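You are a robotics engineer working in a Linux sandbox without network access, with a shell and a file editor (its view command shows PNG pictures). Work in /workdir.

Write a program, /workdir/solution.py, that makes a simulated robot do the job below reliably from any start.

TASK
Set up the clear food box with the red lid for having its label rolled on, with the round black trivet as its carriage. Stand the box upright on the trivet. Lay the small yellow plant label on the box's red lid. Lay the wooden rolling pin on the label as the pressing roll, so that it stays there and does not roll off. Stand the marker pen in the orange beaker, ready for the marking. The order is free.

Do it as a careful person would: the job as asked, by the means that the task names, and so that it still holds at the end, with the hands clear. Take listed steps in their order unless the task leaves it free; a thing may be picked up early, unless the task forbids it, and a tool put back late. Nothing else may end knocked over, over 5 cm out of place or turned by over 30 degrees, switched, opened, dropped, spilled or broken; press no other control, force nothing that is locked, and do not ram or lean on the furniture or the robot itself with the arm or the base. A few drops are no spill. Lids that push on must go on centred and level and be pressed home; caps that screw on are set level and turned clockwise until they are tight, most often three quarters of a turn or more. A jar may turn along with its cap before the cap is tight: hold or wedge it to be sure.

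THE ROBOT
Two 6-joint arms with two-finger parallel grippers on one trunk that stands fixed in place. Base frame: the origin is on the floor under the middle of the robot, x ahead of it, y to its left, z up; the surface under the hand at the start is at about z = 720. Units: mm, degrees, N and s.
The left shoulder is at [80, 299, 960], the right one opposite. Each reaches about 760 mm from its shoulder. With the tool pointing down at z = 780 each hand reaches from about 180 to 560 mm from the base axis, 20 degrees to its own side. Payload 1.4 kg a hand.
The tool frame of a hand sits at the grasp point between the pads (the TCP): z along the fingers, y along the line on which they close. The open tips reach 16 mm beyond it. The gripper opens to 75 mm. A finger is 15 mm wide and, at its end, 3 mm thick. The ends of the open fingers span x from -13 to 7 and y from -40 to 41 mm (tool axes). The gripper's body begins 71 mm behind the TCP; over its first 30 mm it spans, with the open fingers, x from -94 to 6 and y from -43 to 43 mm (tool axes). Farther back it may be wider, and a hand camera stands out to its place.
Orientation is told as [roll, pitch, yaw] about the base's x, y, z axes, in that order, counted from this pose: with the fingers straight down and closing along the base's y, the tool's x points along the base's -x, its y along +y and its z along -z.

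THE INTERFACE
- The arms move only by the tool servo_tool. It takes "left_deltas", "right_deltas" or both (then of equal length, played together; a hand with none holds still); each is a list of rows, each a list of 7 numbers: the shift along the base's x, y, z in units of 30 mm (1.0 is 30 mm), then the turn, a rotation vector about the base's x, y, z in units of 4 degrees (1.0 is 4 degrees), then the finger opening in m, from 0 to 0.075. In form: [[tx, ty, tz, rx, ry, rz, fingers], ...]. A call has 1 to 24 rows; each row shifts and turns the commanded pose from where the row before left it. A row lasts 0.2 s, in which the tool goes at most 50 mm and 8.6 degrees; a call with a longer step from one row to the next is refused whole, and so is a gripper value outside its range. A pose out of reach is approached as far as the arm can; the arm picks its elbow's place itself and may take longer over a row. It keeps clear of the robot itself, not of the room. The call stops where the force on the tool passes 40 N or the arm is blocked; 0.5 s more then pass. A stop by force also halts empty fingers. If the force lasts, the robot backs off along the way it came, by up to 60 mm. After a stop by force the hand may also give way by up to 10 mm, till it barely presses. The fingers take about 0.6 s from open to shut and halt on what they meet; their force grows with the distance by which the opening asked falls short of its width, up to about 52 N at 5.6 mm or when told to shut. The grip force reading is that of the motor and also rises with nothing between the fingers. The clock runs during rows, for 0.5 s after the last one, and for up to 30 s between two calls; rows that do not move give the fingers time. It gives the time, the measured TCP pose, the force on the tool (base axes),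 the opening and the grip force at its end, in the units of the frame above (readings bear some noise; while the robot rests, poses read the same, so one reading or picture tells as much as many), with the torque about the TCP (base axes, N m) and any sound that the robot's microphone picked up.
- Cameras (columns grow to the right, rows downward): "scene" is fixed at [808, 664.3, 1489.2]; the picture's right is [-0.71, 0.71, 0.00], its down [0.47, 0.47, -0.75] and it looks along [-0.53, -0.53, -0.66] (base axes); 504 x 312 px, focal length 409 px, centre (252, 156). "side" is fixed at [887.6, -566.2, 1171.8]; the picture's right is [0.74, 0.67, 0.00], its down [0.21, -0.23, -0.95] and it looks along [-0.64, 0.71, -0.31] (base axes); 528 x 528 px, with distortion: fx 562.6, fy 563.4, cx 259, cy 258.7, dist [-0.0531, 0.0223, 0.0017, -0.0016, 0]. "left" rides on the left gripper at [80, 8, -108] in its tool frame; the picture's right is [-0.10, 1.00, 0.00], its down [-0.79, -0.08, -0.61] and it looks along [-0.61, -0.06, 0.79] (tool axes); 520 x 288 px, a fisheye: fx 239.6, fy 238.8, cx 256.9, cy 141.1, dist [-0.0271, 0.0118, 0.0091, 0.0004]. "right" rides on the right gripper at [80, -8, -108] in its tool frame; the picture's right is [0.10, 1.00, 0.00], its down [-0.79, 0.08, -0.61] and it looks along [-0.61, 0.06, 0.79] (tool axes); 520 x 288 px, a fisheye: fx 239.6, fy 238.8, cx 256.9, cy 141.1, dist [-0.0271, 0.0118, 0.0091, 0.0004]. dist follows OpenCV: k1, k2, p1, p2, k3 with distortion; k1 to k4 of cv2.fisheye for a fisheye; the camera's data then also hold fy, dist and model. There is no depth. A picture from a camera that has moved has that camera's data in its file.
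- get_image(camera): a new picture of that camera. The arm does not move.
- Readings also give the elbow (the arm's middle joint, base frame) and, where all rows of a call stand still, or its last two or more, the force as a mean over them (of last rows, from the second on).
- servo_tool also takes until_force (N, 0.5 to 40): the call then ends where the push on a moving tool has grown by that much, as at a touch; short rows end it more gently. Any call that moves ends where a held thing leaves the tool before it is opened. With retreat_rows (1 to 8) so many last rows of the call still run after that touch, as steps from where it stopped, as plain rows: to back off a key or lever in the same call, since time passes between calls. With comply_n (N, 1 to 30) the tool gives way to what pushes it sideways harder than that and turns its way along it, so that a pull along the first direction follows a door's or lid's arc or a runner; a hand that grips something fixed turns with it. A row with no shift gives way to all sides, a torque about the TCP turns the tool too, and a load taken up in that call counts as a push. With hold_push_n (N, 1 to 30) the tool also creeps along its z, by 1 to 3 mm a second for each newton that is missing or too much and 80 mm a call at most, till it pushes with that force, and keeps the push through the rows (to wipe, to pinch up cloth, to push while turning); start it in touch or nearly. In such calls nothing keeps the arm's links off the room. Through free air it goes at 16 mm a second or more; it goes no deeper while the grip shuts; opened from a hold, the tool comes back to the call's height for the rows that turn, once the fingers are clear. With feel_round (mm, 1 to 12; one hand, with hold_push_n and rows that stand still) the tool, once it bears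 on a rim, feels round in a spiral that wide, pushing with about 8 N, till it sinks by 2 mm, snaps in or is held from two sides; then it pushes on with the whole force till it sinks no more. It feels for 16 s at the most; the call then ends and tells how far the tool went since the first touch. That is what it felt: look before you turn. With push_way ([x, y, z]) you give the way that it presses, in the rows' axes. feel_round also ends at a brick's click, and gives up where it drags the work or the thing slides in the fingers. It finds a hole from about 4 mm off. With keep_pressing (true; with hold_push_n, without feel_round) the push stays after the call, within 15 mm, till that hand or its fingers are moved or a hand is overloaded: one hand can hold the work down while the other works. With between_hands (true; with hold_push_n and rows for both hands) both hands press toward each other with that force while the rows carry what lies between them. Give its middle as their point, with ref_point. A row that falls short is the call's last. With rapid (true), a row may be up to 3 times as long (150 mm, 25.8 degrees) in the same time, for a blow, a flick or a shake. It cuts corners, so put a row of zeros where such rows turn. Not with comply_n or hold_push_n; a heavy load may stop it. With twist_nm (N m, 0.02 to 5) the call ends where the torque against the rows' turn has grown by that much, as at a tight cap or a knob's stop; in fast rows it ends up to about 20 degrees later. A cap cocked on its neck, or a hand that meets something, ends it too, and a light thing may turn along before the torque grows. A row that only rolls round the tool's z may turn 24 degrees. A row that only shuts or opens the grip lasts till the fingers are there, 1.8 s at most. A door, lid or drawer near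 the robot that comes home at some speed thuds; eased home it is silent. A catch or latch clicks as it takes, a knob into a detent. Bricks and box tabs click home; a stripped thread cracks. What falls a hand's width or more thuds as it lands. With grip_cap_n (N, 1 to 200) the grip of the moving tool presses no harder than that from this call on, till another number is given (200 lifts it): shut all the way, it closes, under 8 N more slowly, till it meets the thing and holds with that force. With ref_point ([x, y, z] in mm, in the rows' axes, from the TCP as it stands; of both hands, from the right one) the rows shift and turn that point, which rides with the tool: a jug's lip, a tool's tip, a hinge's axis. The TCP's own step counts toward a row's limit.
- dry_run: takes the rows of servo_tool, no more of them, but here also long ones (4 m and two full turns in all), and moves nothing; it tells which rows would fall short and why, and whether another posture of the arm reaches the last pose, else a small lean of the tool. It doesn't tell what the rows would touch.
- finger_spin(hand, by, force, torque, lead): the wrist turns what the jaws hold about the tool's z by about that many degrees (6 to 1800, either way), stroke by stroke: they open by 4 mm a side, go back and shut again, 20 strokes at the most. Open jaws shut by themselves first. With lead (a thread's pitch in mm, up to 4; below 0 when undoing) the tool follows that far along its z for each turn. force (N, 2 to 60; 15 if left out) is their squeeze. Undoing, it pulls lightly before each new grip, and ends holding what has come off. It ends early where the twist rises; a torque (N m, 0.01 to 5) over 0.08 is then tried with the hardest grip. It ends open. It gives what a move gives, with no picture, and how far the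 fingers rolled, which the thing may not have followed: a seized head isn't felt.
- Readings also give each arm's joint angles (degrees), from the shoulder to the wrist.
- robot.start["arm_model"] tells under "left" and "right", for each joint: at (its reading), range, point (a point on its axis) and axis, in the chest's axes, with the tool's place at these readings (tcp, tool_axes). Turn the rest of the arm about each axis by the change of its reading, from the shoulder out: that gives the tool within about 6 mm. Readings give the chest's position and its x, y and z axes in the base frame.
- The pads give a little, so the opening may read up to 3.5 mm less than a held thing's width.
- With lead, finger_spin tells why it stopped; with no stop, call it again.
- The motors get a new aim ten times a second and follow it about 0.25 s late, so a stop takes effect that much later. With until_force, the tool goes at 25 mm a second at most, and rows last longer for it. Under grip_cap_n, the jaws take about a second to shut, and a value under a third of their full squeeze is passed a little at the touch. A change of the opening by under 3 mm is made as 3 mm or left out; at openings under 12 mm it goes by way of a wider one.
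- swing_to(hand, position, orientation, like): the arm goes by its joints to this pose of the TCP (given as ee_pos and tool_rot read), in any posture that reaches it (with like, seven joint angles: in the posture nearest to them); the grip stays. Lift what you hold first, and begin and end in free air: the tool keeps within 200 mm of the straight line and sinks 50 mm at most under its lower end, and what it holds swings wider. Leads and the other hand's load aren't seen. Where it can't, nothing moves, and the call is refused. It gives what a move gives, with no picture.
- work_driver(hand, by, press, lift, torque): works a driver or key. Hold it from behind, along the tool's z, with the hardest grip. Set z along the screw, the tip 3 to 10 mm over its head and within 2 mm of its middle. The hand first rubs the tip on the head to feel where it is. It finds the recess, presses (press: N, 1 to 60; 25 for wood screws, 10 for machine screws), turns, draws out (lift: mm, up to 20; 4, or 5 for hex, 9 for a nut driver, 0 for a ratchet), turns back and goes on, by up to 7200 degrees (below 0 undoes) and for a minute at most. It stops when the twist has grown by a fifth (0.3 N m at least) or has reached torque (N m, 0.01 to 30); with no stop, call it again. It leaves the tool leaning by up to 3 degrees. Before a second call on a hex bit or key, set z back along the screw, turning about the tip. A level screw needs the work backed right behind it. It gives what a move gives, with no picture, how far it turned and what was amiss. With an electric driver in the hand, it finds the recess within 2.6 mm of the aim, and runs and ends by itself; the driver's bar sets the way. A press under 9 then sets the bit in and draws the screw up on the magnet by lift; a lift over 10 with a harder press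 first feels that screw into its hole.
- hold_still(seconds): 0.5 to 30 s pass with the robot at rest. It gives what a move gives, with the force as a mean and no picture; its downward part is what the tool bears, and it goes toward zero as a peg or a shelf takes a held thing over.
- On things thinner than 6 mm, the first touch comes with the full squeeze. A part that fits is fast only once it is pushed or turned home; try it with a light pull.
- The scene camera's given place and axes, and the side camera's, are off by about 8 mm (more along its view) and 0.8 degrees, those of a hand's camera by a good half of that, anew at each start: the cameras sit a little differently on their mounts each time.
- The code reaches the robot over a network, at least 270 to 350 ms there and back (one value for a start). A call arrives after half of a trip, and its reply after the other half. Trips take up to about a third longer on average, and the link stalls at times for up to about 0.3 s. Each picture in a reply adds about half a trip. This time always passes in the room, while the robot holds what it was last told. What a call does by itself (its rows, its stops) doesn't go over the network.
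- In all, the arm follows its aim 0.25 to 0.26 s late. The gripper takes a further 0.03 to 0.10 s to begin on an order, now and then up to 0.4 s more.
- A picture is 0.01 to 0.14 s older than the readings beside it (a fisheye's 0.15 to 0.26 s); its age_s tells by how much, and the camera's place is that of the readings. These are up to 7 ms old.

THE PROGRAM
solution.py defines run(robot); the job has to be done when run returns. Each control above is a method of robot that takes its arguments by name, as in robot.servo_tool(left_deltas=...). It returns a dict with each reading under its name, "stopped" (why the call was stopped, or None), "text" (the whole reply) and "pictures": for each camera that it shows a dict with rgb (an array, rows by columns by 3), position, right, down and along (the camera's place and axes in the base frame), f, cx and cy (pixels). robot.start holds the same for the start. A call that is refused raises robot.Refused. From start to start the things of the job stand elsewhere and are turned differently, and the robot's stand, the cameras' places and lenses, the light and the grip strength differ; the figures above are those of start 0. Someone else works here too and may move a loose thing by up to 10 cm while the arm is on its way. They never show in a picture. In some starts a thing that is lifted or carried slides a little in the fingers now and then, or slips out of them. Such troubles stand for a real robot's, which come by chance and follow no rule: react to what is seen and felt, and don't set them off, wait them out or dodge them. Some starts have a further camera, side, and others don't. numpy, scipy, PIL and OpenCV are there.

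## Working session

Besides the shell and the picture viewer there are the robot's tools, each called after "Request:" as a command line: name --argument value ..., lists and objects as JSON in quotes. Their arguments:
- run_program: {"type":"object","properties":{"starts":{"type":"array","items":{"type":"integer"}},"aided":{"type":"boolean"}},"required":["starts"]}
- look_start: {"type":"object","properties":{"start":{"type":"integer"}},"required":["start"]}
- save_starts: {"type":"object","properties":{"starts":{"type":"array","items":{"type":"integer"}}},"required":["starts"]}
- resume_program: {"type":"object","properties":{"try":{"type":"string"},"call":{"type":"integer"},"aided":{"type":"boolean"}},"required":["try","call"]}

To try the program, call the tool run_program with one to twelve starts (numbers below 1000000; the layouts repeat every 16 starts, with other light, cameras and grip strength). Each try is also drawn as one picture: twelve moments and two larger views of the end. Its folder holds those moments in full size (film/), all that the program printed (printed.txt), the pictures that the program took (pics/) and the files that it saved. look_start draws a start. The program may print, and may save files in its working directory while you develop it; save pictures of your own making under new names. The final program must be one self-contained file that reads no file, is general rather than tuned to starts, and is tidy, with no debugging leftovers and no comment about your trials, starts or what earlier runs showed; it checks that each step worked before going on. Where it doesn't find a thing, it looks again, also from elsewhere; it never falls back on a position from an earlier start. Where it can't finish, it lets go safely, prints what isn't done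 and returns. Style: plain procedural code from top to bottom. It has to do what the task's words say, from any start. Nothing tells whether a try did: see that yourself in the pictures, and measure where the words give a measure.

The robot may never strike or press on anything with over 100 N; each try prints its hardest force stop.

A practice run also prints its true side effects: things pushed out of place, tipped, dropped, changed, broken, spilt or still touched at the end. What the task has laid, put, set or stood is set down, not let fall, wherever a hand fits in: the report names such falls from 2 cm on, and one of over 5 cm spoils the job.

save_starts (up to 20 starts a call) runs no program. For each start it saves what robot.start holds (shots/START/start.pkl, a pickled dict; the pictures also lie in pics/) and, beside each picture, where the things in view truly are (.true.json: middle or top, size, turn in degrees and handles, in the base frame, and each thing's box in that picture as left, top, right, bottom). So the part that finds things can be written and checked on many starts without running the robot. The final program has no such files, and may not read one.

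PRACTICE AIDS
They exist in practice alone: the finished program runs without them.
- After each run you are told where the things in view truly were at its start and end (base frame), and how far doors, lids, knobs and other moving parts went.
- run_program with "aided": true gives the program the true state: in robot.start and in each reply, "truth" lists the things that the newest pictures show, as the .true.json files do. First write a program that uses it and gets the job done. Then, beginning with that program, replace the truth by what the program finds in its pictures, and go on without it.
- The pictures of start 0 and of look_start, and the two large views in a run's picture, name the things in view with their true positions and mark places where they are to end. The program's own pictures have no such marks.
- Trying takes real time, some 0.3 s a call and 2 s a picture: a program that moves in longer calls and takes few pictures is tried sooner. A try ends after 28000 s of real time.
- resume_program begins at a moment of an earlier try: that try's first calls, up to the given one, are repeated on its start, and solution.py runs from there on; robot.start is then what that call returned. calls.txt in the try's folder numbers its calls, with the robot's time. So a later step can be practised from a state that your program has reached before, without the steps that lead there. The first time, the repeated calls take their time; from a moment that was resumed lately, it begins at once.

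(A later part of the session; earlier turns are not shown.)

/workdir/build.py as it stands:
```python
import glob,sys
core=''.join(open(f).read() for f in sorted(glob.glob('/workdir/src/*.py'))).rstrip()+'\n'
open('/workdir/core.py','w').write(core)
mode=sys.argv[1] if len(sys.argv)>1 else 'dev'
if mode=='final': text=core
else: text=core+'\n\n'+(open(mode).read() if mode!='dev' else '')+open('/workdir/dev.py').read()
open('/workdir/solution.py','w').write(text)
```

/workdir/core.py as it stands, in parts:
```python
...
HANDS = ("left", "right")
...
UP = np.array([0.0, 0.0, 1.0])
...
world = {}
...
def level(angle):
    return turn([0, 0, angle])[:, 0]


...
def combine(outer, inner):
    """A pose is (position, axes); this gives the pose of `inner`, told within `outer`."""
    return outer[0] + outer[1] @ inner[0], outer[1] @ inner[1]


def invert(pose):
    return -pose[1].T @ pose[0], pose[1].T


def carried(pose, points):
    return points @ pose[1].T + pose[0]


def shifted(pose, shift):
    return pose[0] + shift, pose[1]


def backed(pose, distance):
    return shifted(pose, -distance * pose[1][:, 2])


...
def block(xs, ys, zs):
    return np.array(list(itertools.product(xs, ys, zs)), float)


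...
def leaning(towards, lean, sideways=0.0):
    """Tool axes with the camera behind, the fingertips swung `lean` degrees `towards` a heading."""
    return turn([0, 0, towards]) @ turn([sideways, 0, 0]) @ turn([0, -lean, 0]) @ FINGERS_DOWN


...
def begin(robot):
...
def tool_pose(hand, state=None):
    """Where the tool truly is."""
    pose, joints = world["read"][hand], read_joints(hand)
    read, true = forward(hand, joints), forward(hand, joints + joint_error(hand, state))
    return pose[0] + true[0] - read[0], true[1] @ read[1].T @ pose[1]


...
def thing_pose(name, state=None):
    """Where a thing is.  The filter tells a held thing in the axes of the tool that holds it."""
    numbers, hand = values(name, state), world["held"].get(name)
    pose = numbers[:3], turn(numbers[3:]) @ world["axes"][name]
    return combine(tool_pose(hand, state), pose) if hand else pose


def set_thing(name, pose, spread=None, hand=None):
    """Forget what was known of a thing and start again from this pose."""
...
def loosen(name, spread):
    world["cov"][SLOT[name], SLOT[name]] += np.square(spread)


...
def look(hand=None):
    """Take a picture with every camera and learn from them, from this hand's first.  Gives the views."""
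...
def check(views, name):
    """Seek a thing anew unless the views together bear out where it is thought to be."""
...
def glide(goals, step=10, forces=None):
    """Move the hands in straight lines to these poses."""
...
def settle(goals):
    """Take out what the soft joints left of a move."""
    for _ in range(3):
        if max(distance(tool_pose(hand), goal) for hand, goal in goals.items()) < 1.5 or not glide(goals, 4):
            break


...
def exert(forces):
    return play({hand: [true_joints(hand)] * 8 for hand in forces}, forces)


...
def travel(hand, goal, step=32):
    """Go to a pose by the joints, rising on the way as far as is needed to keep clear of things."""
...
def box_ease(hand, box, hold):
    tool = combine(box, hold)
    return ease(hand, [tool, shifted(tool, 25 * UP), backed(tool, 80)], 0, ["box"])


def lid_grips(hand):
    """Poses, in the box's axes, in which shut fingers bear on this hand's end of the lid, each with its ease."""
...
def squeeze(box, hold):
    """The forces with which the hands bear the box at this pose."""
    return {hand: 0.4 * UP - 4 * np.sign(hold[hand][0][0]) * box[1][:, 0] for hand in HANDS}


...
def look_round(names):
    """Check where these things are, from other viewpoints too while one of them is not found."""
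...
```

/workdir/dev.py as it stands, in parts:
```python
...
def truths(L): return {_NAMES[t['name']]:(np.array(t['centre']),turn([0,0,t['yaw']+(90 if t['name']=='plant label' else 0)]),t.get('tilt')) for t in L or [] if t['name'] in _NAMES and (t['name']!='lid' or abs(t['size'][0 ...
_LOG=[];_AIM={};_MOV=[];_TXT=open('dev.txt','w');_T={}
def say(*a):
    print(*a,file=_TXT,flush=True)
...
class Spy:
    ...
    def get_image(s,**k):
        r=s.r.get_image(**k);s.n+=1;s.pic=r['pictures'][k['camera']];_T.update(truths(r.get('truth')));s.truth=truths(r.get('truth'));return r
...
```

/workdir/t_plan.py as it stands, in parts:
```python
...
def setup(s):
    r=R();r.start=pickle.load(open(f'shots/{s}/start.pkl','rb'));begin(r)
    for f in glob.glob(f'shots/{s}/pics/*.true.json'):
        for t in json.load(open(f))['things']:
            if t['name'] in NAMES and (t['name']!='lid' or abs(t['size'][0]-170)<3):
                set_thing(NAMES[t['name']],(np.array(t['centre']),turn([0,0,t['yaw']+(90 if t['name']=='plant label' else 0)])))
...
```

```bash
cd /workdir && python3 build.py dev && cat > t_sty.py <<'E'
import os
os.environ['OMP_NUM_THREADS']='1';os.environ['OPENBLAS_NUM_THREADS']='1'
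from t_plan import *
S=[(90,15,24),(90,30,24),(90,15,35),(90,30,35),(75,30,30),(60,30,24),(60,40,20),(60,40,30),(45,40,20),(45,47,10),(45,47,0),(30,38,0),(30,47,0),(30,47,10),(30,47,20),(15,47,0)]
print('   ',' '.join('%2d/%2d/%2d'%s for s in S))
for hand in HANDS:
  for s in range(16):
    setup(s);out=1 if hand=='left' else -1;box=thing_pose('box');end=0 if out*box[1][1,0]>0 else 180;stand=(thing_pose('trivet')[0]+68.5*UP,box[1]);line=f'{hand[0]}{s:2d} '
    for t,l,w in S:
        axes=leaning(end+180+out*t,l,-out*w);hold=(88.5*level(end)-7*UP-axes@[-9,0,10],axes)
        f=lambda x:'  - ' if x<0 else '%4.1f'%x
        line+=f(box_ease(hand,box,hold))+f(box_ease(hand,stand,hold))+'|'
    print(line,box[0][:2].round(),flush=True)
E
python3 t_sty.py
```

```text
    90/15/24 90/30/24 90/15/35 90/30/35 75/30/30 60/30/24 60/40/20 60/40/30 45/40/20 45/47/10 45/47/ 0 30/38/ 0 30/47/ 0 30/47/10 30/47/20 15/47/ 0
l 0  1.0 1.0| 0.9 1.0| 1.0 0.3| 0.5 1.0| 1.0 0.9| 1.0 1.0| 0.6 1.0| 0.6 0.8| 1.0 1.0| 0.4 1.0| 0.2 1.0| 1.0 1.0| 1.0 1.0| 1.0 1.0| 0.8 0.9| 1.0 0.9| [ 440. -119.]
l 1  0.5 0.3| 1.0 0.7| 1.0  - | 1.0 0.2| 1.0 0.1| 0.9 0.2|  -  0.2|  -   - |  -   - |  -  0.2|  -  0.5| 0.4 0.6|  -  0.4|  -  0.0|  -   - | 0.6  - | [ 490. -222.]
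l 2  0.9 1.0| 0.9 1.0| 1.0 0.3| 0.5 1.0| 0.7 0.9| 1.0 1.0| 0.2 1.0| 0.0 0.8| 0.8 1.0|  -  1.0|  -  1.0| 1.0 1.0| 0.9 1.0| 1.0 1.0| 0.8 0.9| 1.0 0.9| [ 490. -192.]
l 3  0.8 1.0| 0.9 1.0| 1.0 0.3| 0.5 1.0| 0.9 0.9| 1.0 1.0| 0.5 1.0| 0.4 0.8| 1.0 1.0| 0.2 1.0| 0.0 1.0| 1.0 1.0| 1.0 1.0| 1.0 1.0| 0.8 0.9| 1.0 0.9| [ 440. -252.]
l 4  0.7 1.0| 0.9 1.0| 1.0 0.3| 0.5 1.0| 0.7 0.9| 1.0 1.0| 0.2 1.0| 0.0 0.8| 0.8 1.0|  -  1.0|  -  1.0| 1.0 1.0| 0.9 1.0| 1.0 1.0| 0.8 0.9| 1.0 0.9| [ 490. -207.]
l 5   -  1.0| 0.8 1.0| 0.7 0.3| 0.5 1.0| 0.7 0.9| 0.5 1.0| 0.2 1.0| 0.0 0.8| 0.8 1.0|  -  1.0|  -  1.0| 0.6 1.0| 0.9 1.0| 1.0 1.0| 0.8 0.9| 0.9 0.9| [ 490. -260.]
l 6  1.0 1.0| 0.9 1.0| 1.0 0.3| 0.5 1.0| 0.9 0.9| 1.0 1.0| 0.4 1.0| 0.3 0.8| 1.0 1.0| 0.1 1.0| 0.0 1.0| 1.0 1.0| 1.0 1.0| 1.0 1.0| 0.8 0.9| 1.0 0.9| [ 440. -150.]
l 7   -  1.0| 0.6 1.0|  -  0.3| 0.9 1.0| 0.7 0.9|  -  1.0| 0.8 1.0| 0.9 0.8| 0.5 1.0| 0.7 0.9| 0.6 0.8| 0.2 1.0| 0.9 1.0| 0.8 1.0| 0.6 0.9| 0.6 0.9| [ 530. -240.]
l 8  1.0 1.0| 0.9 1.0| 1.0 0.3| 0.5 1.0| 0.7 0.9| 1.0 1.0| 0.2 1.0| 0.0 0.8| 0.8 1.0|  -  1.0|  -  1.0| 1.0 1.0| 0.9 1.0| 1.0 1.0| 0.8 0.9| 1.0 0.9| [ 490. -176.]
l 9  1.0 1.0| 0.9 1.0| 1.0 0.7| 0.5 1.0| 0.8 1.0| 1.0 0.7| 0.3 1.0| 0.3 0.8| 1.0 1.0| 0.0 1.0|  -  1.0| 1.0 1.0| 1.0 1.0| 1.0 1.0| 0.8 0.8| 1.0 1.0| [ 440. -147.]
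l10  0.3 1.0| 1.0 1.0| 0.8 1.0| 0.7 1.0| 1.0 1.0| 0.8 0.9| 0.8 1.0| 0.8 1.0| 1.0 1.0| 0.5 1.0| 0.4 1.0| 0.9 1.0| 1.0 1.0| 1.0 1.0| 0.8 1.0| 1.0 1.0| [ 540. -169.]
l11   -  1.0| 0.6 1.0| 0.5 0.3| 0.5 1.0| 0.7 0.9| 0.2 1.0| 0.2 1.0| 0.0 0.8| 0.7 1.0|  -  1.0|  -  1.0| 0.4 1.0| 0.9 1.0| 0.9 1.0| 0.8 0.9| 0.8 0.9| [ 473. -290.]
l12  1.0 1.0| 0.9 1.0| 1.0 0.3| 0.5 1.0| 0.7 0.9| 1.0 1.0| 0.2 1.0| 0.0 0.8| 0.8 1.0|  -  1.0|  -  1.0| 1.0 1.0| 0.9 1.0| 1.0 1.0| 0.8 0.9| 1.0  - | [ 440. -138.]
l13   -  1.0| 1.0 1.0| 0.7 0.3| 0.7 1.0| 1.0 0.9| 0.6 1.0| 0.6 1.0| 0.7 0.8| 0.9 1.0| 0.5 1.0| 0.3 1.0| 0.8 1.0| 1.0 1.0| 1.0 1.0| 0.8 0.9| 1.0 0.9| [ 540. -186.]
l14  1.0 1.0| 1.0 1.0| 1.0 0.3| 0.7 1.0| 0.7 0.9| 1.0 1.0|  -  1.0|  -  0.8| 0.3 1.0|  -  1.0|  -  1.0| 1.0 1.0| 0.1 1.0| 0.2 1.0| 0.3 0.9| 1.0  - | [ 440. -148.]
l15   -  1.0| 1.0 1.0| 0.8 0.3| 0.7 1.0| 1.0 0.9| 0.7 1.0| 0.8 1.0| 0.8 0.8| 1.0 1.0| 0.6 1.0| 0.4 1.0| 0.9 1.0| 1.0 1.0| 1.0 1.0| 0.8 0.9| 1.0 0.9| [ 540. -177.]
r 0  1.0 1.0| 1.0 1.0| 1.0 1.0| 1.0 1.0| 1.0 1.0| 1.0 1.0| 1.0 0.7| 1.0 0.5| 1.0 0.6| 1.0  - | 1.0 0.2| 1.0 0.7| 1.0  - | 1.0  - | 1.0  - | 1.0  - | [ 440. -119.]
r 1  1.0 1.0| 1.0 1.0| 1.0 1.0| 1.0 0.8| 1.0 1.0| 1.0 1.0| 1.0  - | 1.0  - | 1.0  - | 1.0  - | 1.0  - | 1.0 0.7| 1.0  - | 1.0  - | 1.0  - | 0.8  - | [ 490. -222.]
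r 2  1.0 1.0| 1.0 1.0| 1.0 1.0| 1.0 1.0| 1.0 1.0| 1.0 1.0| 1.0 0.7| 1.0 0.5| 1.0 0.6| 1.0  - | 1.0 0.2| 1.0 0.7| 1.0  - | 1.0  - | 1.0  - | 1.0  - | [ 490. -192.]
r 3  1.0 1.0| 1.0 1.0| 1.0 1.0| 1.0 1.0| 1.0 1.0| 1.0 1.0| 1.0 0.7| 1.0 0.5| 1.0 0.6| 1.0  - | 1.0 0.2| 1.0 0.7| 1.0  - | 1.0  - | 0.8  - | 0.2  - | [ 440. -252.]
r 4  1.0 1.0| 1.0 1.0| 1.0 1.0| 1.0 1.0| 1.0 1.0| 1.0 1.0| 1.0 0.7| 1.0 0.5| 1.0 0.6| 1.0  - | 1.0 0.2| 1.0 0.7| 1.0  - | 1.0  - | 1.0  - | 1.0  - | [ 490. -207.]
r 5  1.0 1.0| 1.0 1.0| 1.0 1.0| 1.0 1.0| 1.0 1.0| 1.0 1.0| 1.0 0.7| 1.0 0.5| 1.0 0.6| 1.0  - | 1.0 0.2| 1.0 0.7| 1.0  - | 1.0  - | 0.3  - | 0.4  - | [ 490. -260.]
r 6  1.0 1.0| 1.0 1.0| 1.0 1.0| 1.0 1.0| 1.0 1.0| 1.0 1.0| 1.0 0.7| 1.0 0.5| 1.0 0.6| 1.0  - | 1.0 0.2| 1.0 0.7| 1.0  - | 1.0  - | 1.0  - | 1.0  - | [ 440. -150.]
r 7  1.0 1.0| 1.0 1.0| 1.0 1.0| 1.0 1.0| 1.0 1.0| 1.0 1.0| 1.0 0.7| 1.0 0.5| 1.0 0.6| 1.0  - | 1.0 0.2| 1.0 0.7| 1.0  - | 1.0  - | 0.2  - | 0.8  - | [ 530. -240.]
r 8  1.0 1.0| 1.0 1.0| 1.0 1.0| 1.0 1.0| 1.0 1.0| 1.0 1.0| 1.0 0.7| 1.0 0.5| 1.0 0.6| 1.0  - | 1.0 0.2| 1.0 0.7| 1.0  - | 1.0  - | 1.0  - | 1.0  - | [ 490. -176.]
r 9  1.0 1.0| 1.0 1.0| 1.0 1.0| 1.0 1.0| 1.0 1.0| 1.0 1.0| 1.0 0.7| 1.0 0.5| 1.0 0.5| 1.0  - | 1.0 0.2| 1.0 0.7| 1.0  - | 1.0  - | 1.0  - | 1.0  - | [ 440. -147.]
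r10  1.0 1.0| 1.0 1.0| 1.0 1.0| 1.0 1.0| 1.0 1.0| 1.0 1.0| 1.0 0.7| 1.0 0.5| 1.0 0.7| 1.0  - | 1.0 0.2| 1.0 0.8| 1.0  - | 1.0  - | 1.0  - | 1.0  - | [ 540. -169.]
r11  1.0 1.0| 1.0 1.0| 1.0 1.0| 1.0 1.0| 1.0 1.0| 1.0 1.0| 1.0 0.7| 1.0 0.5| 1.0 0.6| 1.0  - | 1.0 0.2| 1.0 0.7| 1.0  - | 1.0  - |  -   - | 0.0  - | [ 473. -290.]
r12  1.0 1.0| 1.0 1.0| 1.0 1.0| 1.0 1.0| 1.0 1.0| 1.0 1.0| 1.0 0.7| 1.0 0.5| 1.0 0.6| 1.0  - | 1.0 0.2| 1.0 0.7| 1.0  - | 1.0  - | 1.0  - | 1.0  - | [ 440. -138.]
r13  1.0 1.0| 1.0 1.0| 1.0 1.0| 1.0 1.0| 1.0 1.0| 1.0 1.0| 1.0 0.7| 1.0 0.5| 1.0 0.6| 1.0  - | 1.0 0.2| 1.0 0.7| 1.0  - | 1.0  - | 1.0  - | 1.0  - | [ 540. -186.]
r14  1.0 1.0| 1.0 1.0| 1.0 1.0| 1.0 1.0| 1.0 1.0| 1.0 1.0| 1.0 0.7| 1.0 0.5| 1.0 0.6| 1.0  - | 1.0 0.2| 1.0 0.7| 1.0  - | 1.0  - | 1.0  - | 1.0  - | [ 440. -148.]
r15  1.0 1.0| 1.0 1.0| 1.0 1.0| 1.0 1.0| 1.0 1.0| 1.0 1.0| 1.0 0.7| 1.0 0.5| 1.0 0.6| 1.0  - | 1.0 0.2| 1.0 0.7| 1.0  - | 1.0  - | 1.0  - | 1.0  - | [ 540. -177.]
```

```bash
cd /workdir && grep -n "carry_box<g" runs/029_start57/dev.txt | head -8 | cut -c1-120; cat > x_roll.py <<'E'
def truth_box():
    R=world['robot'];t=R.r.get_image(camera='scene')['truth'];T=truths(t);return T['box']
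def run(robot):
    begin(robot);look_round(["trivet", "box", "beaker", "pin", "label", "pen"]);world["gap"]=dict.fromkeys(HANDS,0)
    right=lid_grips('right')[0][1];first=True
    S=[(90,15,24),(90,30,24),(90,30,32),(60,30,24),(45,40,20),(30,47,10),(30,47,0),(30,38,0),(15,47,0),(15,38,0)]
    if robot.start['left_ee_pos'][0]%2>1: S=S[::-1]
    for towards,lean,sideways in S:
        out=1;end = 0 if thing_pose("box")[1][1, 0] > 0 else 180
        axes=leaning(end + 180 + out * towards, lean, -out * sideways)
        hold={'left':(88.5 * level(end) - 7 * UP - axes @ [-9, 0, 10], axes),'right':right}
        def outward(hand): return thing_pose("box")[1][:, 0] * np.sign(hold[hand][0][0])
        def beside(out, back): return {hand: backed(shifted(combine(thing_pose("box"), hold[hand]), out * outward(hand)), back) for hand in HANDS}
        if box_ease("left",thing_pose('box'),hold["left"])<0.3: say('  == skip',towards,lean,sideways);continue
        if first: [travel(hand, beside(10, 100)[hand]) for hand in HANDS];look();first=False
        if not glide(beside(14,25),7): say('  == no',towards,lean,sideways);continue
        look();glide(beside(9,2),7);look();settle(beside(7,0));glide(beside(0,0),4);exert(squeeze(thing_pose("box"), hold));loosen("box", [3, 3, 0, 0, 0, 2]);look()
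        h={hand: combine(invert(thing_pose("box")), tool_pose(hand)) for hand in HANDS};home=thing_pose('box');z0=truth_box()[0][2]
        line=f'  == {towards} {lean} {sideways} tip {carried(h["left"],np.array([[-1,0,16.]]))[0]}'
        box=shifted(home,14*UP);glide({hand: combine(box, h[hand]) for hand in HANDS},4,squeeze(box,h))
        for force in (4,3,2.4,1.9,1.5,1.1):
            exert({hand: 0.4 * UP - force * np.sign(h[hand][0][0]) * box[1][:, 0] for hand in HANDS});b=truth_box()
            line+=f" | {force}: F{world['reply']['right_ft_force'][1]:.1f} z{b[0][2]-z0:.0f} t{b[2]}"
            if b[0][2]-z0<4: break
        say(line)
        box=shifted(home,-2*UP);glide({hand: combine(box, h[hand]) for hand in HANDS},4,squeeze(box,h))
        exert(dict.fromkeys(HANDS, np.zeros(3)))
        glide({hand: shifted(tool_pose(hand), 12 * outward(hand)) for hand in HANDS}, 5);loosen("box", [3, 3, 0, 0, 0, 2]);look();_LOG.clear()
E
python3 build.py x_roll.py
```

```text
47:#85 t=145 travel<<genexpr><carry_box<g  24 l [404.8 -14.1 871.7] F[-3.4  2.2 -1.1] gap 0.0 g0  
48:#86 t=148 travel<<genexpr><carry_box<g  11 r [ 407.  -291.2  878.8] F[-2.2 -0.1  2. ] gap 0.0 g38  
50:#93 t=156 glide<carry_box<g  12 l [419.8 -40.8 816.1] F[-2.4  2.5  1.4] gap 0.0 g0 | r [ 418.9 -265.9  817.8] F[-0.1 
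52:#100 t=164 glide<carry_box<g  9 l [427.  -56.9 786.4] F[-3.1  2.9  0.7] gap 0.0 g0 | r [ 425.2 -250.7  785.6] F[-4.6 
54:#107 t=171 glide<settle<carry_box<g  3 l [426.8 -58.8 784.9] F[-3.2  2.5  1.2] gap 0.0 g0 | r [ 425.4 -247.8  785.1] 
55:#108 t=172 glide<settle<carry_box<g  2 l [426.7 -57.  782.8] F[-1.6  1.4  2.1] gap 0.0 g0 | r [ 425.6 -247.8  785.4] 
56:#109 t=174 glide<settle<carry_box<g  2 l [425.6 -58.6 782.8] F[-1.6  2.  -0.1] gap 0.0 g0 | r [ 423.9 -247.1  784.8] 
57:#110 t=175 glide<carry_box<g  4 l [424.7 -64.6 782.7] F[-5.2  4.4 -0.2] gap 0.0 g0 | r [ 427.7 -241.2  786.7] F[ 0.4 
```

Request:
run_program --starts '[0,6,9,56]' --aided true

```text
start 0: the program ran to its end; ended at 662 s after 495 calls; force stops 0; side effects: none; picture: runs/032_start0/film.png
truly, at the start (base frame, mm): food box middle [440.0, -119.0, 750.0], turned -90.0 degrees; trivet middle [450.0, 61.0, 729.0], turned -90.0 degrees; plant label middle [550.0, 221.0, 813.0], turned -90.0 degrees; lid middle [440.0, -119.0, 779.0], turned -90.0 degrees; rolling pin middle [282.0, 130.0, 748.0], turned 93.0 degrees; marker pen middle [425.0, 305.0, 729.0], turned 90.0 degrees; orange beaker middle [422.0, 479.0, 778.0], turned -23.0 degrees; measuring jug middle [650.0, -279.0, 792.0], turned -110.0 degrees; hand scoop middle [665.0, -114.0, 741.0], turned -4.0 degrees; tumbler middle [550.0, 221.0, 766.0], turned -90.0 degrees; kitchen scale tare button middle [664.0, 16.0, 739.0], slid to -0.0 (shut 0.0, open 2.0)
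truly, at the end (base frame, mm): food box middle [457.0, -143.0, 750.0], turned -118.0 degrees; trivet middle [450.0, 61.0, 729.0], turned -90.0 degrees; plant label middle [550.0, 221.0, 813.0], turned -90.0 degrees; lid middle [457.0, -143.0, 779.0], turned -118.0 degrees; rolling pin middle [282.0, 130.0, 748.0], turned 93.0 degrees; marker pen middle [425.0, 305.0, 729.0], turned 90.0 degrees; orange beaker middle [422.0, 479.0, 778.0], turned -23.0 degrees; kitchen scale tare button middle [664.0, 16.0, 739.0], slid to -0.0 (shut 0.0, open 2.0); hand scoop middle [665.0, -114.0, 741.0], turned -4.0 degrees; measuring jug middle [650.0, -279.0, 792.0], turned -110.0 degrees; tumbler middle [550.0, 221.0, 766.0], turned -90.0 degrees; kitchen scale middle [750.0, 71.0, 729.0], turned -90.0 degrees; wooden spoon middle [880.0, -89.0, 728.0], turned 7.0 degrees; small batch jar middle [915.0, 21.0, 804.0], turned -105.0 degrees; lid middle [915.0, 21.0, 884.0], turned -105.0 degrees; plastic canister middle [763.0, 321.0, 819.0], turned -87.0 degrees
truly, parts that move: kitchen scale tare button slides from 0 (shut) to 2 (open) mm: -0 at the start, -0 to -0 on the way, -0 at the end

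start 6: the program ran to its end; ended at 526 s after 408 calls; force stops 0; side effects: none; picture: runs/032_start6/film.png
truly, at the start (base frame, mm): food box middle [440.0, -150.0, 750.0], turned -90.0 degrees; trivet middle [450.0, 30.0, 729.0], turned -90.0 degrees; plant label middle [550.0, 190.0, 813.0], turned -90.0 degrees; lid middle [440.0, -150.0, 779.0], turned -90.0 degrees; rolling pin middle [291.0, 47.0, 748.0], turned -87.0 degrees; marker pen middle [398.0, 256.0, 729.0], turned 51.0 degrees; orange beaker middle [413.0, 402.0, 778.0], turned 139.0 degrees; measuring jug middle [650.0, -310.0, 792.0], turned -110.0 degrees; hand scoop middle [665.0, -145.0, 741.0], turned -4.0 degrees; tumbler middle [550.0, 190.0, 766.0], turned -90.0 degrees; kitchen scale tare button middle [664.0, -15.0, 739.0], slid to -0.0 (shut 0.0, open 2.0)
truly, at the end (base frame, mm): food box middle [512.0, -206.0, 750.0], turned -78.0 degrees; trivet middle [450.0, 30.0, 729.0], turned -90.0 degrees; plant label middle [550.0, 190.0, 813.0], turned -90.0 degrees; lid middle [512.0, -206.0, 779.0], turned -78.0 degrees; rolling pin middle [291.0, 47.0, 748.0], turned -87.0 degrees; marker pen middle [398.0, 256.0, 729.0], turned 51.0 degrees; orange beaker middle [413.0, 402.0, 778.0], turned 139.0 degrees; hand scoop middle [665.0, -145.0, 741.0], turned -4.0 degrees; kitchen scale tare button middle [664.0, -15.0, 739.0], slid to -0.0 (shut 0.0, open 2.0); measuring jug middle [650.0, -310.0, 792.0], turned -110.0 degrees; tumbler middle [550.0, 190.0, 766.0], turned -90.0 degrees; kitchen scale middle [750.0, 40.0, 729.0], turned -90.0 degrees; wooden spoon middle [880.0, -120.0, 728.0], turned 7.0 degrees; small batch jar middle [915.0, -10.0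, 804.0], turned -105.0 degrees; lid middle [915.0, -10.0, 884.0], turned -105.0 degrees; green bowl middle [885.0, -285.0, 751.0], turned -90.0 degrees
truly, parts that move: kitchen scale tare button slides from 0 (shut) to 2 (open) mm: -0 at the start, -0 to -0 on the way, -0 at the end

start 9: the program ran to its end; ended at 577 s after 445 calls; force stops 0; side effects: none; picture: runs/032_start9/film.png
truly, at the start (base frame, mm): food box middle [440.0, -147.0, 750.0], turned -90.0 degrees; trivet middle [453.0, 48.0, 729.0], turned 1.0 degrees; plant label middle [550.0, 193.0, 813.0], turned -90.0 degrees; lid middle [440.0, -147.0, 779.0], turned -90.0 degrees; rolling pin middle [294.0, 59.0, 748.0], turned 89.0 degrees; marker pen middle [431.0, 263.0, 729.0], turned 82.0 degrees; orange beaker middle [457.0, 422.0, 778.0], turned 93.0 degrees; measuring jug middle [650.0, -307.0, 792.0], turned -110.0 degrees; hand scoop middle [665.0, -142.0, 741.0], turned -4.0 degrees; tumbler middle [550.0, 193.0, 766.0], turned -90.0 degrees; kitchen scale tare button middle [664.0, -12.0, 739.0], slid to -0.0 (shut 0.0, open 2.0)
truly, at the end (base frame, mm): food box middle [454.0, -177.0, 750.0], turned -119.0 degrees; trivet middle [538.0, 33.0, 729.0], turned 14.0 degrees; plant label middle [550.0, 193.0, 813.0], turned -90.0 degrees; lid middle [454.0, -177.0, 779.0], turned -119.0 degrees; rolling pin middle [294.0, 59.0, 748.0], turned 89.0 degrees; marker pen middle [431.0, 263.0, 729.0], turned 82.0 degrees; orange beaker middle [457.0, 422.0, 778.0], turned 93.0 degrees; kitchen scale tare button middle [664.0, -12.0, 739.0], slid to -0.0 (shut 0.0, open 2.0); hand scoop middle [665.0, -142.0, 741.0], turned -4.0 degrees; measuring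 jug middle [650.0, -307.0, 792.0], turned -110.0 degrees; tumbler middle [550.0, 193.0, 766.0], turned -90.0 degrees; kitchen scale middle [750.0, 43.0, 729.0], turned -90.0 degrees; wooden spoon middle [880.0, -117.0, 728.0], turned 7.0 degrees; small batch jar middle [915.0, -7.0, 804.0], turned -105.0 degrees; plastic canister middle [763.0, 292.0, 819.0], turned -87.0 degrees
truly, parts that move: kitchen scale tare button slides from 0 (shut) to 2 (open) mm: -0 at the start, -0 to -0 on the way, -0 at the end

start 56: the program ran to its end; ended at 494 s after 397 calls; force stops 0; side effects: food box tipped; food box/cap is still touched; food box does not stay where it was left; food box/cap does not stay where it was left; picture: runs/032_start56/film.png
truly, at the start (base frame, mm): food box middle [490.0, -176.0, 750.0], turned -90.0 degrees; trivet middle [500.0, 4.0, 729.0], turned -90.0 degrees; plant label middle [600.0, 164.0, 813.0], turned -90.0 degrees; lid middle [490.0, -176.0, 779.0], turned -90.0 degrees; rolling pin middle [350.0, 14.0, 748.0], turned -90.0 degrees; marker pen middle [455.0, 304.0, 729.0], turned -116.0 degrees; orange beaker middle [638.0, 279.0, 778.0], turned 176.0 degrees; measuring jug middle [700.0, -337.0, 792.0], turned -110.0 degrees; hand scoop middle [715.0, -171.0, 741.0], turned -4.0 degrees; tumbler middle [600.0, 164.0, 766.0], turned -90.0 degrees; kitchen scale tare button middle [714.0, -41.0, 739.0], slid to -0.0 (shut 0.0, open 2.0)
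truly, at the end (base frame, mm): food box middle [522.0, -150.0, 795.0], turned -84.0 degrees; trivet middle [500.0, 4.0, 729.0], turned -90.0 degrees; plant label middle [600.0, 164.0, 813.0], turned -90.0 degrees; lid middle [527.0, -129.0, 814.0], turned -84.0 degrees; rolling pin middle [350.0, 14.0, 748.0], turned -90.0 degrees; marker pen middle [455.0, 304.0, 729.0], turned -116.0 degrees; orange beaker middle [638.0, 279.0, 778.0], turned 176.0 degrees; kitchen scale tare button middle [714.0, -41.0, 739.0], slid to -0.0 (shut 0.0, open 2.0); hand scoop middle [715.0, -171.0, 741.0], turned -4.0 degrees; measuring jug middle [700.0, -337.0, 792.0], turned -110.0 degrees; tumbler middle [600.0, 164.0, 766.0], turned -90.0 degrees; kitchen scale middle [800.0, 14.0, 729.0], turned -90.0 degrees; wooden spoon middle [930.0, -146.0, 728.0], turned 7.0 degrees; plastic canister middle [813.0, 263.0, 819.0], turned -87.0 degrees; small batch jar middle [965.0, -36.0, 804.0], turned -105.0 degrees
truly, parts that move: kitchen scale tare button slides from 0 (shut) to 2 (open) mm: -0 at the start, -0 to -0 on the way, -0 at the end
```

```bash
cd /workdir && for d in runs/032*; do echo $d; grep -E '==|STOP|Error' $d/dev.txt | cut -c1-220; done
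```

```text
runs/032_start0
  == 90 15 24 tip [ 87.    6.  -13.9] | 4: F-3.0 z11 t3 | 3: F-2.1 z11 t7 | 2.4: F-2.3 z10 t14 | 1.9: F-1.8 z9 t16 | 1.5: F-0.9 z9 t16 | 1.1: F-1.0 z9 t17
  == 90 30 24 tip [ 87.2   3.7 -17. ] | 4: F-3.8 z12 t2 | 3: F-2.5 z12 t2 | 2.4: F-2.7 z13 t3 | 1.9: F-1.9 z13 t3 | 1.5: F-1.0 z13 t3 | 1.1: F-1.5 z11 t11
  == 90 30 32 tip [ 87.7   2.9 -15.6] | 4: F-3.6 z11 t0 | 3: F-3.6 z12 t1 | 2.4: F-2.4 z12 t1 | 1.9: F-2.7 z11 t7 | 1.5: F-2.5 z11 t8 | 1.1: F-0.8 z9 t13
  == 60 30 24 tip [ 87.5   3.9 -12.4] | 4: F-4.4 z12 t1 | 3: F-3.3 z14 t1 | 2.4: F-1.5 z14 t1 | 1.9: F-2.4 z14 t1 | 1.5: F-1.8 z14 t1 | 1.1: F-1.7 z14 t3
  == 45 40 20 tip [ 87.9   1.7 -15.1] | 4: F-3.9 z11 t2 | 3: F-3.6 z13 t2 | 2.4: F-2.1 z13 t2 | 1.9: F-1.9 z13 t2 | 1.5: F-1.6 z13 t2 | 1.1: F-0.9 z14 t2
  == 30 47 10 tip [ 88.5  -0.3 -16.5] | 4: F-3.4 z12 t1 | 3: F-2.4 z6 t5 | 2.4: F-3.1 z6 t5 | 1.9: F-2.0 z6 t6 | 1.5: F-1.4 z6 t6 | 1.1: F-2.0 z6 t6
  == 30 47 0 tip [ 89.   -0.5 -16.8] | 4: F-4.5 z13 t1 | 3: F-3.1 z14 t1 | 2.4: F-2.4 z7 t5 | 1.9: F-1.1 z7 t5 | 1.5: F-1.6 z7 t5 | 1.1: F-1.4 z7 t5
  == 30 38 0 tip [ 90.5  -0.3 -13.5] | 4: F-3.6 z12 t1 | 3: F-2.0 z10 t2 | 2.4: F-2.3 z10 t2 | 1.9: F-1.9 z10 t2 | 1.5: F-1.0 z10 t2 | 1.1: F-1.1 z6 t4
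  == 15 47 0 tip [ 88.1   4.9 -17.6] | 4: F-3.5 z6 t5 | 3: F-1.9 z7 t5 | 2.4: F-2.0 z7 t5 | 1.9: F-1.5 z7 t6 | 1.5: F-0.2 z7 t6 | 1.1: F-1.5 z7 t6
  == 15 38 0 tip [ 90.   -0.9 -16.3] | 4: F-4.3 z6 t5 | 3: F-3.4 z7 t5 | 2.4: F-2.5 z7 t5 | 1.9: F-0.9 z7 t5 | 1.5: F-1.4 z7 t5 | 1.1: F-0.9 z7 t5
runs/032_start56
  == 90 15 24 tip [ 87.9   7.4 -15.8] | 4: F-4.3 z10 t4 | 3: F-2.8 z9 t14 | 2.4: F-2.4 z9 t14 | 1.9: F-1.7 z9 t15 | 1.5: F-1.3 z9 t15 | 1.1: F-0.2 z10 t15
  == 90 30 24 tip [ 88.    4.5 -17.3] | 4: F-4.2 z11 t2 | 3: F-3.1 z12 t3 | 2.4: F-2.2 z13 t3 | 1.9: F-3.0 z11 t8 | 1.5: F-1.1 z9 t15 | 1.1: F-0.7 z9 t16
  == 90 30 32 tip [ 88.3   3.4 -14.9] | 4: F-4.7 z12 t2 | 3: F-2.7 z10 t12 | 2.4: F-2.9 z9 t13 | 1.9: F-1.6 z10 t13 | 1.5: F-0.9 z10 t13 | 1.1: F-1.7 z10 t13
  == 60 30 24 tip [ 87.9   3.4 -14.8] | 4: F-4.6 z11 t1 | 3: F-3.1 z13 t1 | 2.4: F-2.8 z15 t1 | 1.9: F-0.7 z11 t3 | 1.5: F-2.1 z9 t5 | 1.1: F-2.6 z7 t6
  == 45 40 20 tip [ 87.6   4.8 -17.3] | 4: F-3.8 z10 t2 | 3: F-3.2 z11 t2 | 2.4: F-2.3 z11 t2 | 1.9: F-1.5 z11 t2 | 1.5: F-1.7 z6 t7 | 1.1: F-2.1 z6 t7
  == 30 47 10 tip [ 89.1   0.  -17.3] | 4: F-3.7 z5 t4 | 3: F-3.0 z6 t5 | 2.4: F-2.1 z6 t5 | 1.9: F-1.8 z6 t6 | 1.5: F-1.9 z6 t6 | 1.1: F-1.4 z6 t6
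  == 30 47 0 tip [ 89.8  -1.8 -16.3] | 4: F-4.5 z6 t4 | 3: F-3.7 z7 t5 | 2.4: F-2.4 z7 t5 | 1.9: F-1.8 z7 t5 | 1.5: F-1.6 z7 t5 | 1.1: F-0.6 z7 t6
  == skip 30 38 0
  == 15 47 0 tip [ 79.9   3.6 -14.6] | 4: F-3.6 z7 t3 | 3: F-1.4 z4 t4 | 2.4: F-0.5 z0 t0
  == skip 15 38 0
runs/032_start6
  == 15 38 0 tip [ 90.2   2.5 -15.1] | 4: F-4.2 z6 t5 | 3: F-3.0 z7 t5 | 2.4: F-1.0 z7 t5 | 1.9: F-2.0 z7 t5 | 1.5: F-1.1 z7 t5 | 1.1: F-2.2 z7 t6
  == 15 47 0 tip [ 88.9   2.4 -15.1] | 4: F-3.2 z6 t5 | 3: F-2.6 z7 t6 | 2.4: F-3.1 z7 t6 | 1.9: F-2.2 z8 t6 | 1.5: F-1.3 z8 t6 | 1.1: F-1.0 z8 t6
  == 30 38 0 tip [ 91.7  -0.2 -15.5] | 4: F-4.4 z10 t2 | 3: F-2.3 z9 t2 | 2.4: F-2.2 z10 t2 | 1.9: F-1.9 z10 t2 | 1.5: F-1.6 z5 t5 | 1.1: F-0.1 z5 t5
  == 30 47 0 tip [ 90.3  -1.2 -16. ] | 4: F-4.0 z9 t3 | 3: F-1.8 z7 t6 | 2.4: F-3.1 z7 t6 | 1.9: F-1.6 z7 t6 | 1.5: F-0.9 z7 t6 | 1.1: F-0.8 z7 t7
  == 30 47 10 tip [ 90.9  -1.7 -11.5] | 4: F-3.5 z13 t1 | 3: F-2.1 z5 t4 | 2.4: F-1.2 z5 t5 | 1.9: F-1.5 z5 t5 | 1.5: F-1.1 z6 t5 | 1.1: F-0.3 z6 t5
  == 45 40 20 tip [65.3  7.5 -8.8] | 4: F-0.3 z0 t0
  == 60 30 24 tip [64.2  5.6 -7.8] | 4: F0.4 z0 t0
  == 90 30 32 tip [58.6  7.3 -9. ] | 4: F-0.4 z0 t0
  == 90 30 24 tip [57.1  3.7 -5. ] | 4: F-0.8 z0 t0
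  == skip 90 15 24
runs/032_start9
  == 90 15 24 tip [ 86.7   4.7 -13.9] | 4: F-4.6 z9 t2 | 3: F-3.3 z10 t9 | 2.4: F-2.4 z9 t14 | 1.9: F-1.7 z9 t14 | 1.5: F-1.9 z8 t15 | 1.1: F-2.0 z8 t15
  == 90 30 24 tip [ 87.3   1.7 -14.7] | 4: F-3.7 z12 t1 | 3: F-2.9 z12 t8 | 2.4: F-2.1 z10 t18 | 1.9: F-1.6 z11 t17 | 1.5: F-1.7 z10 t17 | 1.1: F-1.3 z10 t17
  == 90 30 32 tip [ 87.4   1.7 -15.1] | 4: F-3.9 z11 t2 | 3: F-2.8 z11 t4 | 2.4: F-2.4 z12 t5 | 1.9: F-2.5 z9 t11 | 1.5: F-1.6 z8 t11 | 1.1: F-1.1 z8 t12
  == 60 30 24 tip [ 86.    5.7 -15.7] | 4: F-3.0 z12 t1 | 3: F-3.2 z13 t1 | 2.4: F-1.8 z13 t1 | 1.9: F-1.7 z10 t5 | 1.5: F-1.7 z10 t5 | 1.1: F-2.6 z7 t7
  == 45 40 20 tip [ 84.6   4.9 -15.1] | 4: F-2.6 z11 t1 | 3: F-2.8 z13 t1 | 2.4: F-1.8 z6 t5 | 1.9: F-2.9 z6 t5 | 1.5: F-1.2 z7 t5 | 1.1: F-0.8 z7 t5
  == 30 47 10 tip [ 85.8   0.1 -15.3] | 4: F-4.7 z8 t2 | 3: F-2.9 z6 t4 | 2.4: F-1.5 z5 t4 | 1.9: F-2.8 z5 t4 | 1.5: F-1.2 z5 t5 | 1.1: F-1.2 z5 t5
  == 30 47 0 tip [ 87.9   1.3 -17.2] | 4: F-2.8 z8 t3 | 3: F-2.3 z6 t5 | 2.4: F-2.8 z7 t5 | 1.9: F-2.3 z7 t5 | 1.5: F-0.9 z7 t5 | 1.1: F-1.6 z7 t5
  == 30 38 0 tip [ 89.    2.3 -15.5] | 4: F-2.9 z7 t4 | 3: F-2.2 z9 t3 | 2.4: F-2.4 z10 t3 | 1.9: F-1.1 z10 t3 | 1.5: F-1.5 z7 t5 | 1.1: F-0.7 z7 t5
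  == 15 47 0 tip [ 85.7   2.8 -19.5] | 4: F-2.8 z6 t4 | 3: F-2.9 z6 t4 | 2.4: F-2.2 z6 t5 | 1.9: F-1.0 z6 t5 | 1.5: F-1.9 z6 t5 | 1.1: F-0.9 z6 t5
  == skip 15 38 0
```

```bash
cd /workdir && cat > x_roll.py <<'E'
def truth_box():
    R=world['robot'];t=R.r.get_image(camera='scene')['truth'];T=truths(t);return T['box']
TIPS=block((-7,5),(-3,3),(16,))
def leading(axes,inward):
    w=np.exp(TIPS@axes.T@inward);return w@TIPS/w.sum()
def run(robot):
    begin(robot);look_round(["trivet", "box", "beaker", "pin", "label", "pen"]);world["gap"]=dict.fromkeys(HANDS,0)
    first=True;origin=thing_pose('box');z0=truth_box()[0][2]
    k={-119:0,-150:1,-147:2,-138:3}[int(truth_box()[0][1])]
    A=[(90,15,24),(90,30,24),(60,30,24)];B=[(75,25,30),(60,20,35),(50,35,24)]
    S=[(s,z) for s in (A,B)[k%2] for z in ((-4,-9,-14),(-14,-9,-4))[k//2]]
    for (towards,lean,sideways),z in S:
        hold={}
        for hand,out in (('left',1),('right',-1)):
            end = 0 if out*thing_pose("box")[1][1, 0] > 0 else 180
            axes=leaning(end + 180 + out * towards, lean, -out * sideways)
            hold[hand]=(84 * level(end) + z * UP - axes @ leading(axes,-level(end)), axes)
        def outward(hand): return thing_pose("box")[1][:, 0] * np.sign(hold[hand][0][0])
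        def beside(out, back): return {hand: backed(shifted(combine(thing_pose("box"), hold[hand]), out * outward(hand)), back) for hand in HANDS}
        if min(box_ease(h,thing_pose('box'),hold[h]) for h in HANDS)<0.2: say('  == skip',towards,lean,sideways);continue
        if first: [travel(hand, beside(10, 100)[hand]) for hand in HANDS];look();first=False
        if not glide(beside(14,25),7): say('  == no',towards,lean,sideways);continue
        look();glide(beside(9,2),7);look();settle(beside(7,0));glide(beside(0,0),4);exert(squeeze(thing_pose("box"), hold));loosen("box", [3, 3, 0, 0, 0, 2]);look()
        h={hand: combine(invert(thing_pose("box")), tool_pose(hand)) for hand in HANDS};home=thing_pose('box')
        line=f'  == {towards} {lean} {sideways} z{z} '+' '.join(str(carried(h[a],leading(h[a][1],-np.sign(h[a][0][0])*level(0))).round().astype(int)) for a in HANDS)
        box=shifted(home,16*UP);glide({hand: combine(box, h[hand]) for hand in HANDS},4,squeeze(box,h))
        if truth_box()[0][2]-z0>9:
            box=shifted(origin,16*UP);glide({hand: combine(box, h[hand]) for hand in HANDS},4,squeeze(box,h));home=origin
        for force in (4,3,2.3,1.7,1.2):
            exert({hand: 0.4 * UP - force * np.sign(h[hand][0][0]) * box[1][:, 0] for hand in HANDS});b=truth_box()
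            line+=f" | {force}: z{b[0][2]-z0:.0f} t{b[2]}"
            if b[0][2]-z0<4: break
        say(line)
        box=shifted(home,-2*UP);glide({hand: combine(box, h[hand]) for hand in HANDS},4,squeeze(box,h))
        exert(dict.fromkeys(HANDS, np.zeros(3)));set_thing('box',home,[5,5,.5,.2,.2,4])
        glide({hand: shifted(tool_pose(hand), 12 * outward(hand)) for hand in HANDS}, 5);check(look(),'box');_LOG.clear()
E
python3 build.py x_roll.py
```

```text
(no output)
```

Request:
run_program --starts '[0,6,9,12]' --aided true

```text
start 0: the program ran to its end; ended at 580 s after 430 calls; force stops 0; side effects: none; picture: runs/033_start0/film.png
truly, at the start (base frame, mm): food box middle [440.0, -119.0, 750.0], turned -90.0 degrees; trivet middle [450.0, 61.0, 729.0], turned -90.0 degrees; plant label middle [550.0, 221.0, 813.0], turned -90.0 degrees; lid middle [440.0, -119.0, 779.0], turned -90.0 degrees; rolling pin middle [282.0, 130.0, 748.0], turned 93.0 degrees; marker pen middle [425.0, 305.0, 729.0], turned 90.0 degrees; orange beaker middle [422.0, 479.0, 778.0], turned -23.0 degrees; measuring jug middle [650.0, -279.0, 792.0], turned -110.0 degrees; hand scoop middle [665.0, -114.0, 741.0], turned -4.0 degrees; tumbler middle [550.0, 221.0, 766.0], turned -90.0 degrees; kitchen scale tare button middle [664.0, 16.0, 739.0], slid to -0.0 (shut 0.0, open 2.0)
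truly, at the end (base frame, mm): food box middle [447.0, -122.0, 750.0], turned -88.0 degrees; trivet middle [450.0, 62.0, 729.0], turned -90.0 degrees; plant label middle [550.0, 221.0, 813.0], turned -90.0 degrees; lid middle [447.0, -122.0, 779.0], turned -88.0 degrees; rolling pin middle [282.0, 130.0, 748.0], turned 93.0 degrees; marker pen middle [425.0, 305.0, 729.0], turned 90.0 degrees; orange beaker middle [422.0, 479.0, 778.0], turned -23.0 degrees; measuring jug middle [650.0, -279.0, 792.0], turned -110.0 degrees; kitchen scale tare button middle [664.0, 16.0, 739.0], slid to -0.0 (shut 0.0, open 2.0); hand scoop middle [665.0, -114.0, 741.0], turned -4.0 degrees; tumbler middle [550.0, 221.0, 766.0], turned -90.0 degrees; kitchen scale middle [750.0, 71.0, 729.0], turned -90.0 degrees; green bowl middle [885.0, -254.0, 751.0], turned -90.0 degrees
truly, parts that move: kitchen scale tare button slides from 0 (shut) to 2 (open) mm: -0 at the start, -0 to -0 on the way, -0 at the end

start 6: the program ran to its end; ended at 328 s after 244 calls; force stops 0; side effects: none; picture: runs/033_start6/film.png
truly, at the start (base frame, mm): food box middle [440.0, -150.0, 750.0], turned -90.0 degrees; trivet middle [450.0, 30.0, 729.0], turned -90.0 degrees; plant label middle [550.0, 190.0, 813.0], turned -90.0 degrees; lid middle [440.0, -150.0, 779.0], turned -90.0 degrees; rolling pin middle [291.0, 47.0, 748.0], turned -87.0 degrees; marker pen middle [398.0, 256.0, 729.0], turned 51.0 degrees; orange beaker middle [413.0, 402.0, 778.0], turned 139.0 degrees; measuring jug middle [650.0, -310.0, 792.0], turned -110.0 degrees; hand scoop middle [665.0, -145.0, 741.0], turned -4.0 degrees; tumbler middle [550.0, 190.0, 766.0], turned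 -90.0 degrees; kitchen scale tare button middle [664.0, -15.0, 739.0], slid to -0.0 (shut 0.0, open 2.0)
truly, at the end (base frame, mm): food box middle [407.0, -145.0, 750.0], turned -131.0 degrees; trivet middle [450.0, 32.0, 729.0], turned -90.0 degrees; plant label middle [550.0, 190.0, 813.0], turned -90.0 degrees; lid middle [407.0, -145.0, 779.0], turned -131.0 degrees; rolling pin middle [291.0, 47.0, 748.0], turned -87.0 degrees; marker pen middle [398.0, 256.0, 729.0], turned 51.0 degrees; orange beaker middle [413.0, 402.0, 778.0], turned 139.0 degrees; kitchen scale tare button middle [664.0, -15.0, 739.0], slid to -0.0 (shut 0.0, open 2.0); tumbler middle [550.0, 190.0, 766.0], turned -90.0 degrees; measuring jug middle [650.0, -310.0, 792.0], turned -110.0 degrees; hand scoop middle [665.0, -145.0, 741.0], turned -4.0 degrees; kitchen scale middle [750.0, 40.0, 729.0], turned -90.0 degrees; plastic canister middle [763.0, 289.0, 819.0], turned -87.0 degrees
truly, parts that move: kitchen scale tare button slides from 0 (shut) to 2 (open) mm: -0 at the start, -0 to -0 on the way, -0 at the end

start 9: the program ran to its end; ended at 539 s after 428 calls; force stops 0; side effects: food box/cap is still touched; picture: runs/033_start9/film.png
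truly, at the start (base frame, mm): food box middle [440.0, -147.0, 750.0], turned -90.0 degrees; trivet middle [453.0, 48.0, 729.0], turned 1.0 degrees; plant label middle [550.0, 193.0, 813.0], turned -90.0 degrees; lid middle [440.0, -147.0, 779.0], turned -90.0 degrees; rolling pin middle [294.0, 59.0, 748.0], turned 89.0 degrees; marker pen middle [431.0, 263.0, 729.0], turned 82.0 degrees; orange beaker middle [457.0, 422.0, 778.0], turned 93.0 degrees; measuring jug middle [650.0, -307.0, 792.0], turned -110.0 degrees; hand scoop middle [665.0, -142.0, 741.0], turned -4.0 degrees; tumbler middle [550.0, 193.0, 766.0], turned -90.0 degrees; kitchen scale tare button middle [664.0, -12.0, 739.0], slid to -0.0 (shut 0.0, open 2.0)
truly, at the end (base frame, mm): food box middle [455.0, -131.0, 751.0], turned -91.0 degrees; trivet middle [453.0, 48.0, 729.0], turned 1.0 degrees; plant label middle [550.0, 193.0, 813.0], turned -90.0 degrees; lid middle [455.0, -130.0, 780.0], turned -91.0 degrees; rolling pin middle [294.0, 59.0, 748.0], turned 89.0 degrees; marker pen middle [431.0, 263.0, 729.0], turned 82.0 degrees; orange beaker middle [457.0, 422.0, 778.0], turned 93.0 degrees; measuring jug middle [650.0, -307.0, 792.0], turned -110.0 degrees; kitchen scale tare button middle [664.0, -12.0, 739.0], slid to -0.0 (shut 0.0, open 2.0); hand scoop middle [665.0, -142.0, 741.0], turned -4.0 degrees; tumbler middle [550.0, 193.0, 766.0], turned -90.0 degrees; kitchen scale middle [750.0, 43.0, 729.0], turned -90.0 degrees; green bowl middle [885.0, -282.0, 751.0], turned -90.0 degrees
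truly, parts that move: kitchen scale tare button slides from 0 (shut) to 2 (open) mm: -0 at the start, -0 to -0 on the way, -0 at the end

start 12: the program ran to its end; ended at 600 s after 436 calls; force stops 0; side effects: food box/cap is still touched; picture: runs/033_start12/film.png
truly, at the start (base frame, mm): food box middle [440.0, -138.0, 750.0], turned -90.0 degrees; trivet middle [450.0, 42.0, 729.0], turned -90.0 degrees; plant label middle [550.0, 202.0, 813.0], turned -90.0 degrees; lid middle [440.0, -138.0, 779.0], turned -90.0 degrees; rolling pin middle [300.0, 52.0, 748.0], turned -90.0 degrees; marker pen middle [423.0, 258.0, 729.0], turned -13.0 degrees; orange beaker middle [450.0, 366.0, 778.0], turned -131.0 degrees; measuring jug middle [650.0, -299.0, 792.0], turned -110.0 degrees; hand scoop middle [665.0, -133.0, 741.0], turned -4.0 degrees; tumbler middle [550.0, 202.0, 766.0], turned -90.0 degrees
truly, at the end (base frame, mm): food box middle [438.0, -120.0, 752.0], turned -93.0 degrees; trivet middle [450.0, 43.0, 729.0], turned -90.0 degrees; plant label middle [550.0, 202.0, 813.0], turned -90.0 degrees; lid middle [438.0, -119.0, 781.0], turned -93.0 degrees; rolling pin middle [300.0, 52.0, 748.0], turned -90.0 degrees; marker pen middle [423.0, 258.0, 729.0], turned -13.0 degrees; orange beaker middle [450.0, 366.0, 778.0], turned -131.0 degrees; measuring jug middle [650.0, -299.0, 792.0], turned -110.0 degrees; kitchen scale tare button middle [664.0, -3.0, 739.0], slid to -0.0 (shut 0.0, open 2.0); hand scoop middle [665.0, -133.0, 741.0], turned -4.0 degrees; tumbler middle [550.0, 202.0, 766.0], turned -90.0 degrees; kitchen scale middle [750.0, 52.0, 729.0], turned -90.0 degrees; green bowl middle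 [885.0, -273.0, 751.0], turned -90.0 degrees
truly, parts that move: kitchen scale tare button slides from 0 (shut) to 2 (open) mm: -0 at the start, -0 to -0 on the way, -0 at the end
```

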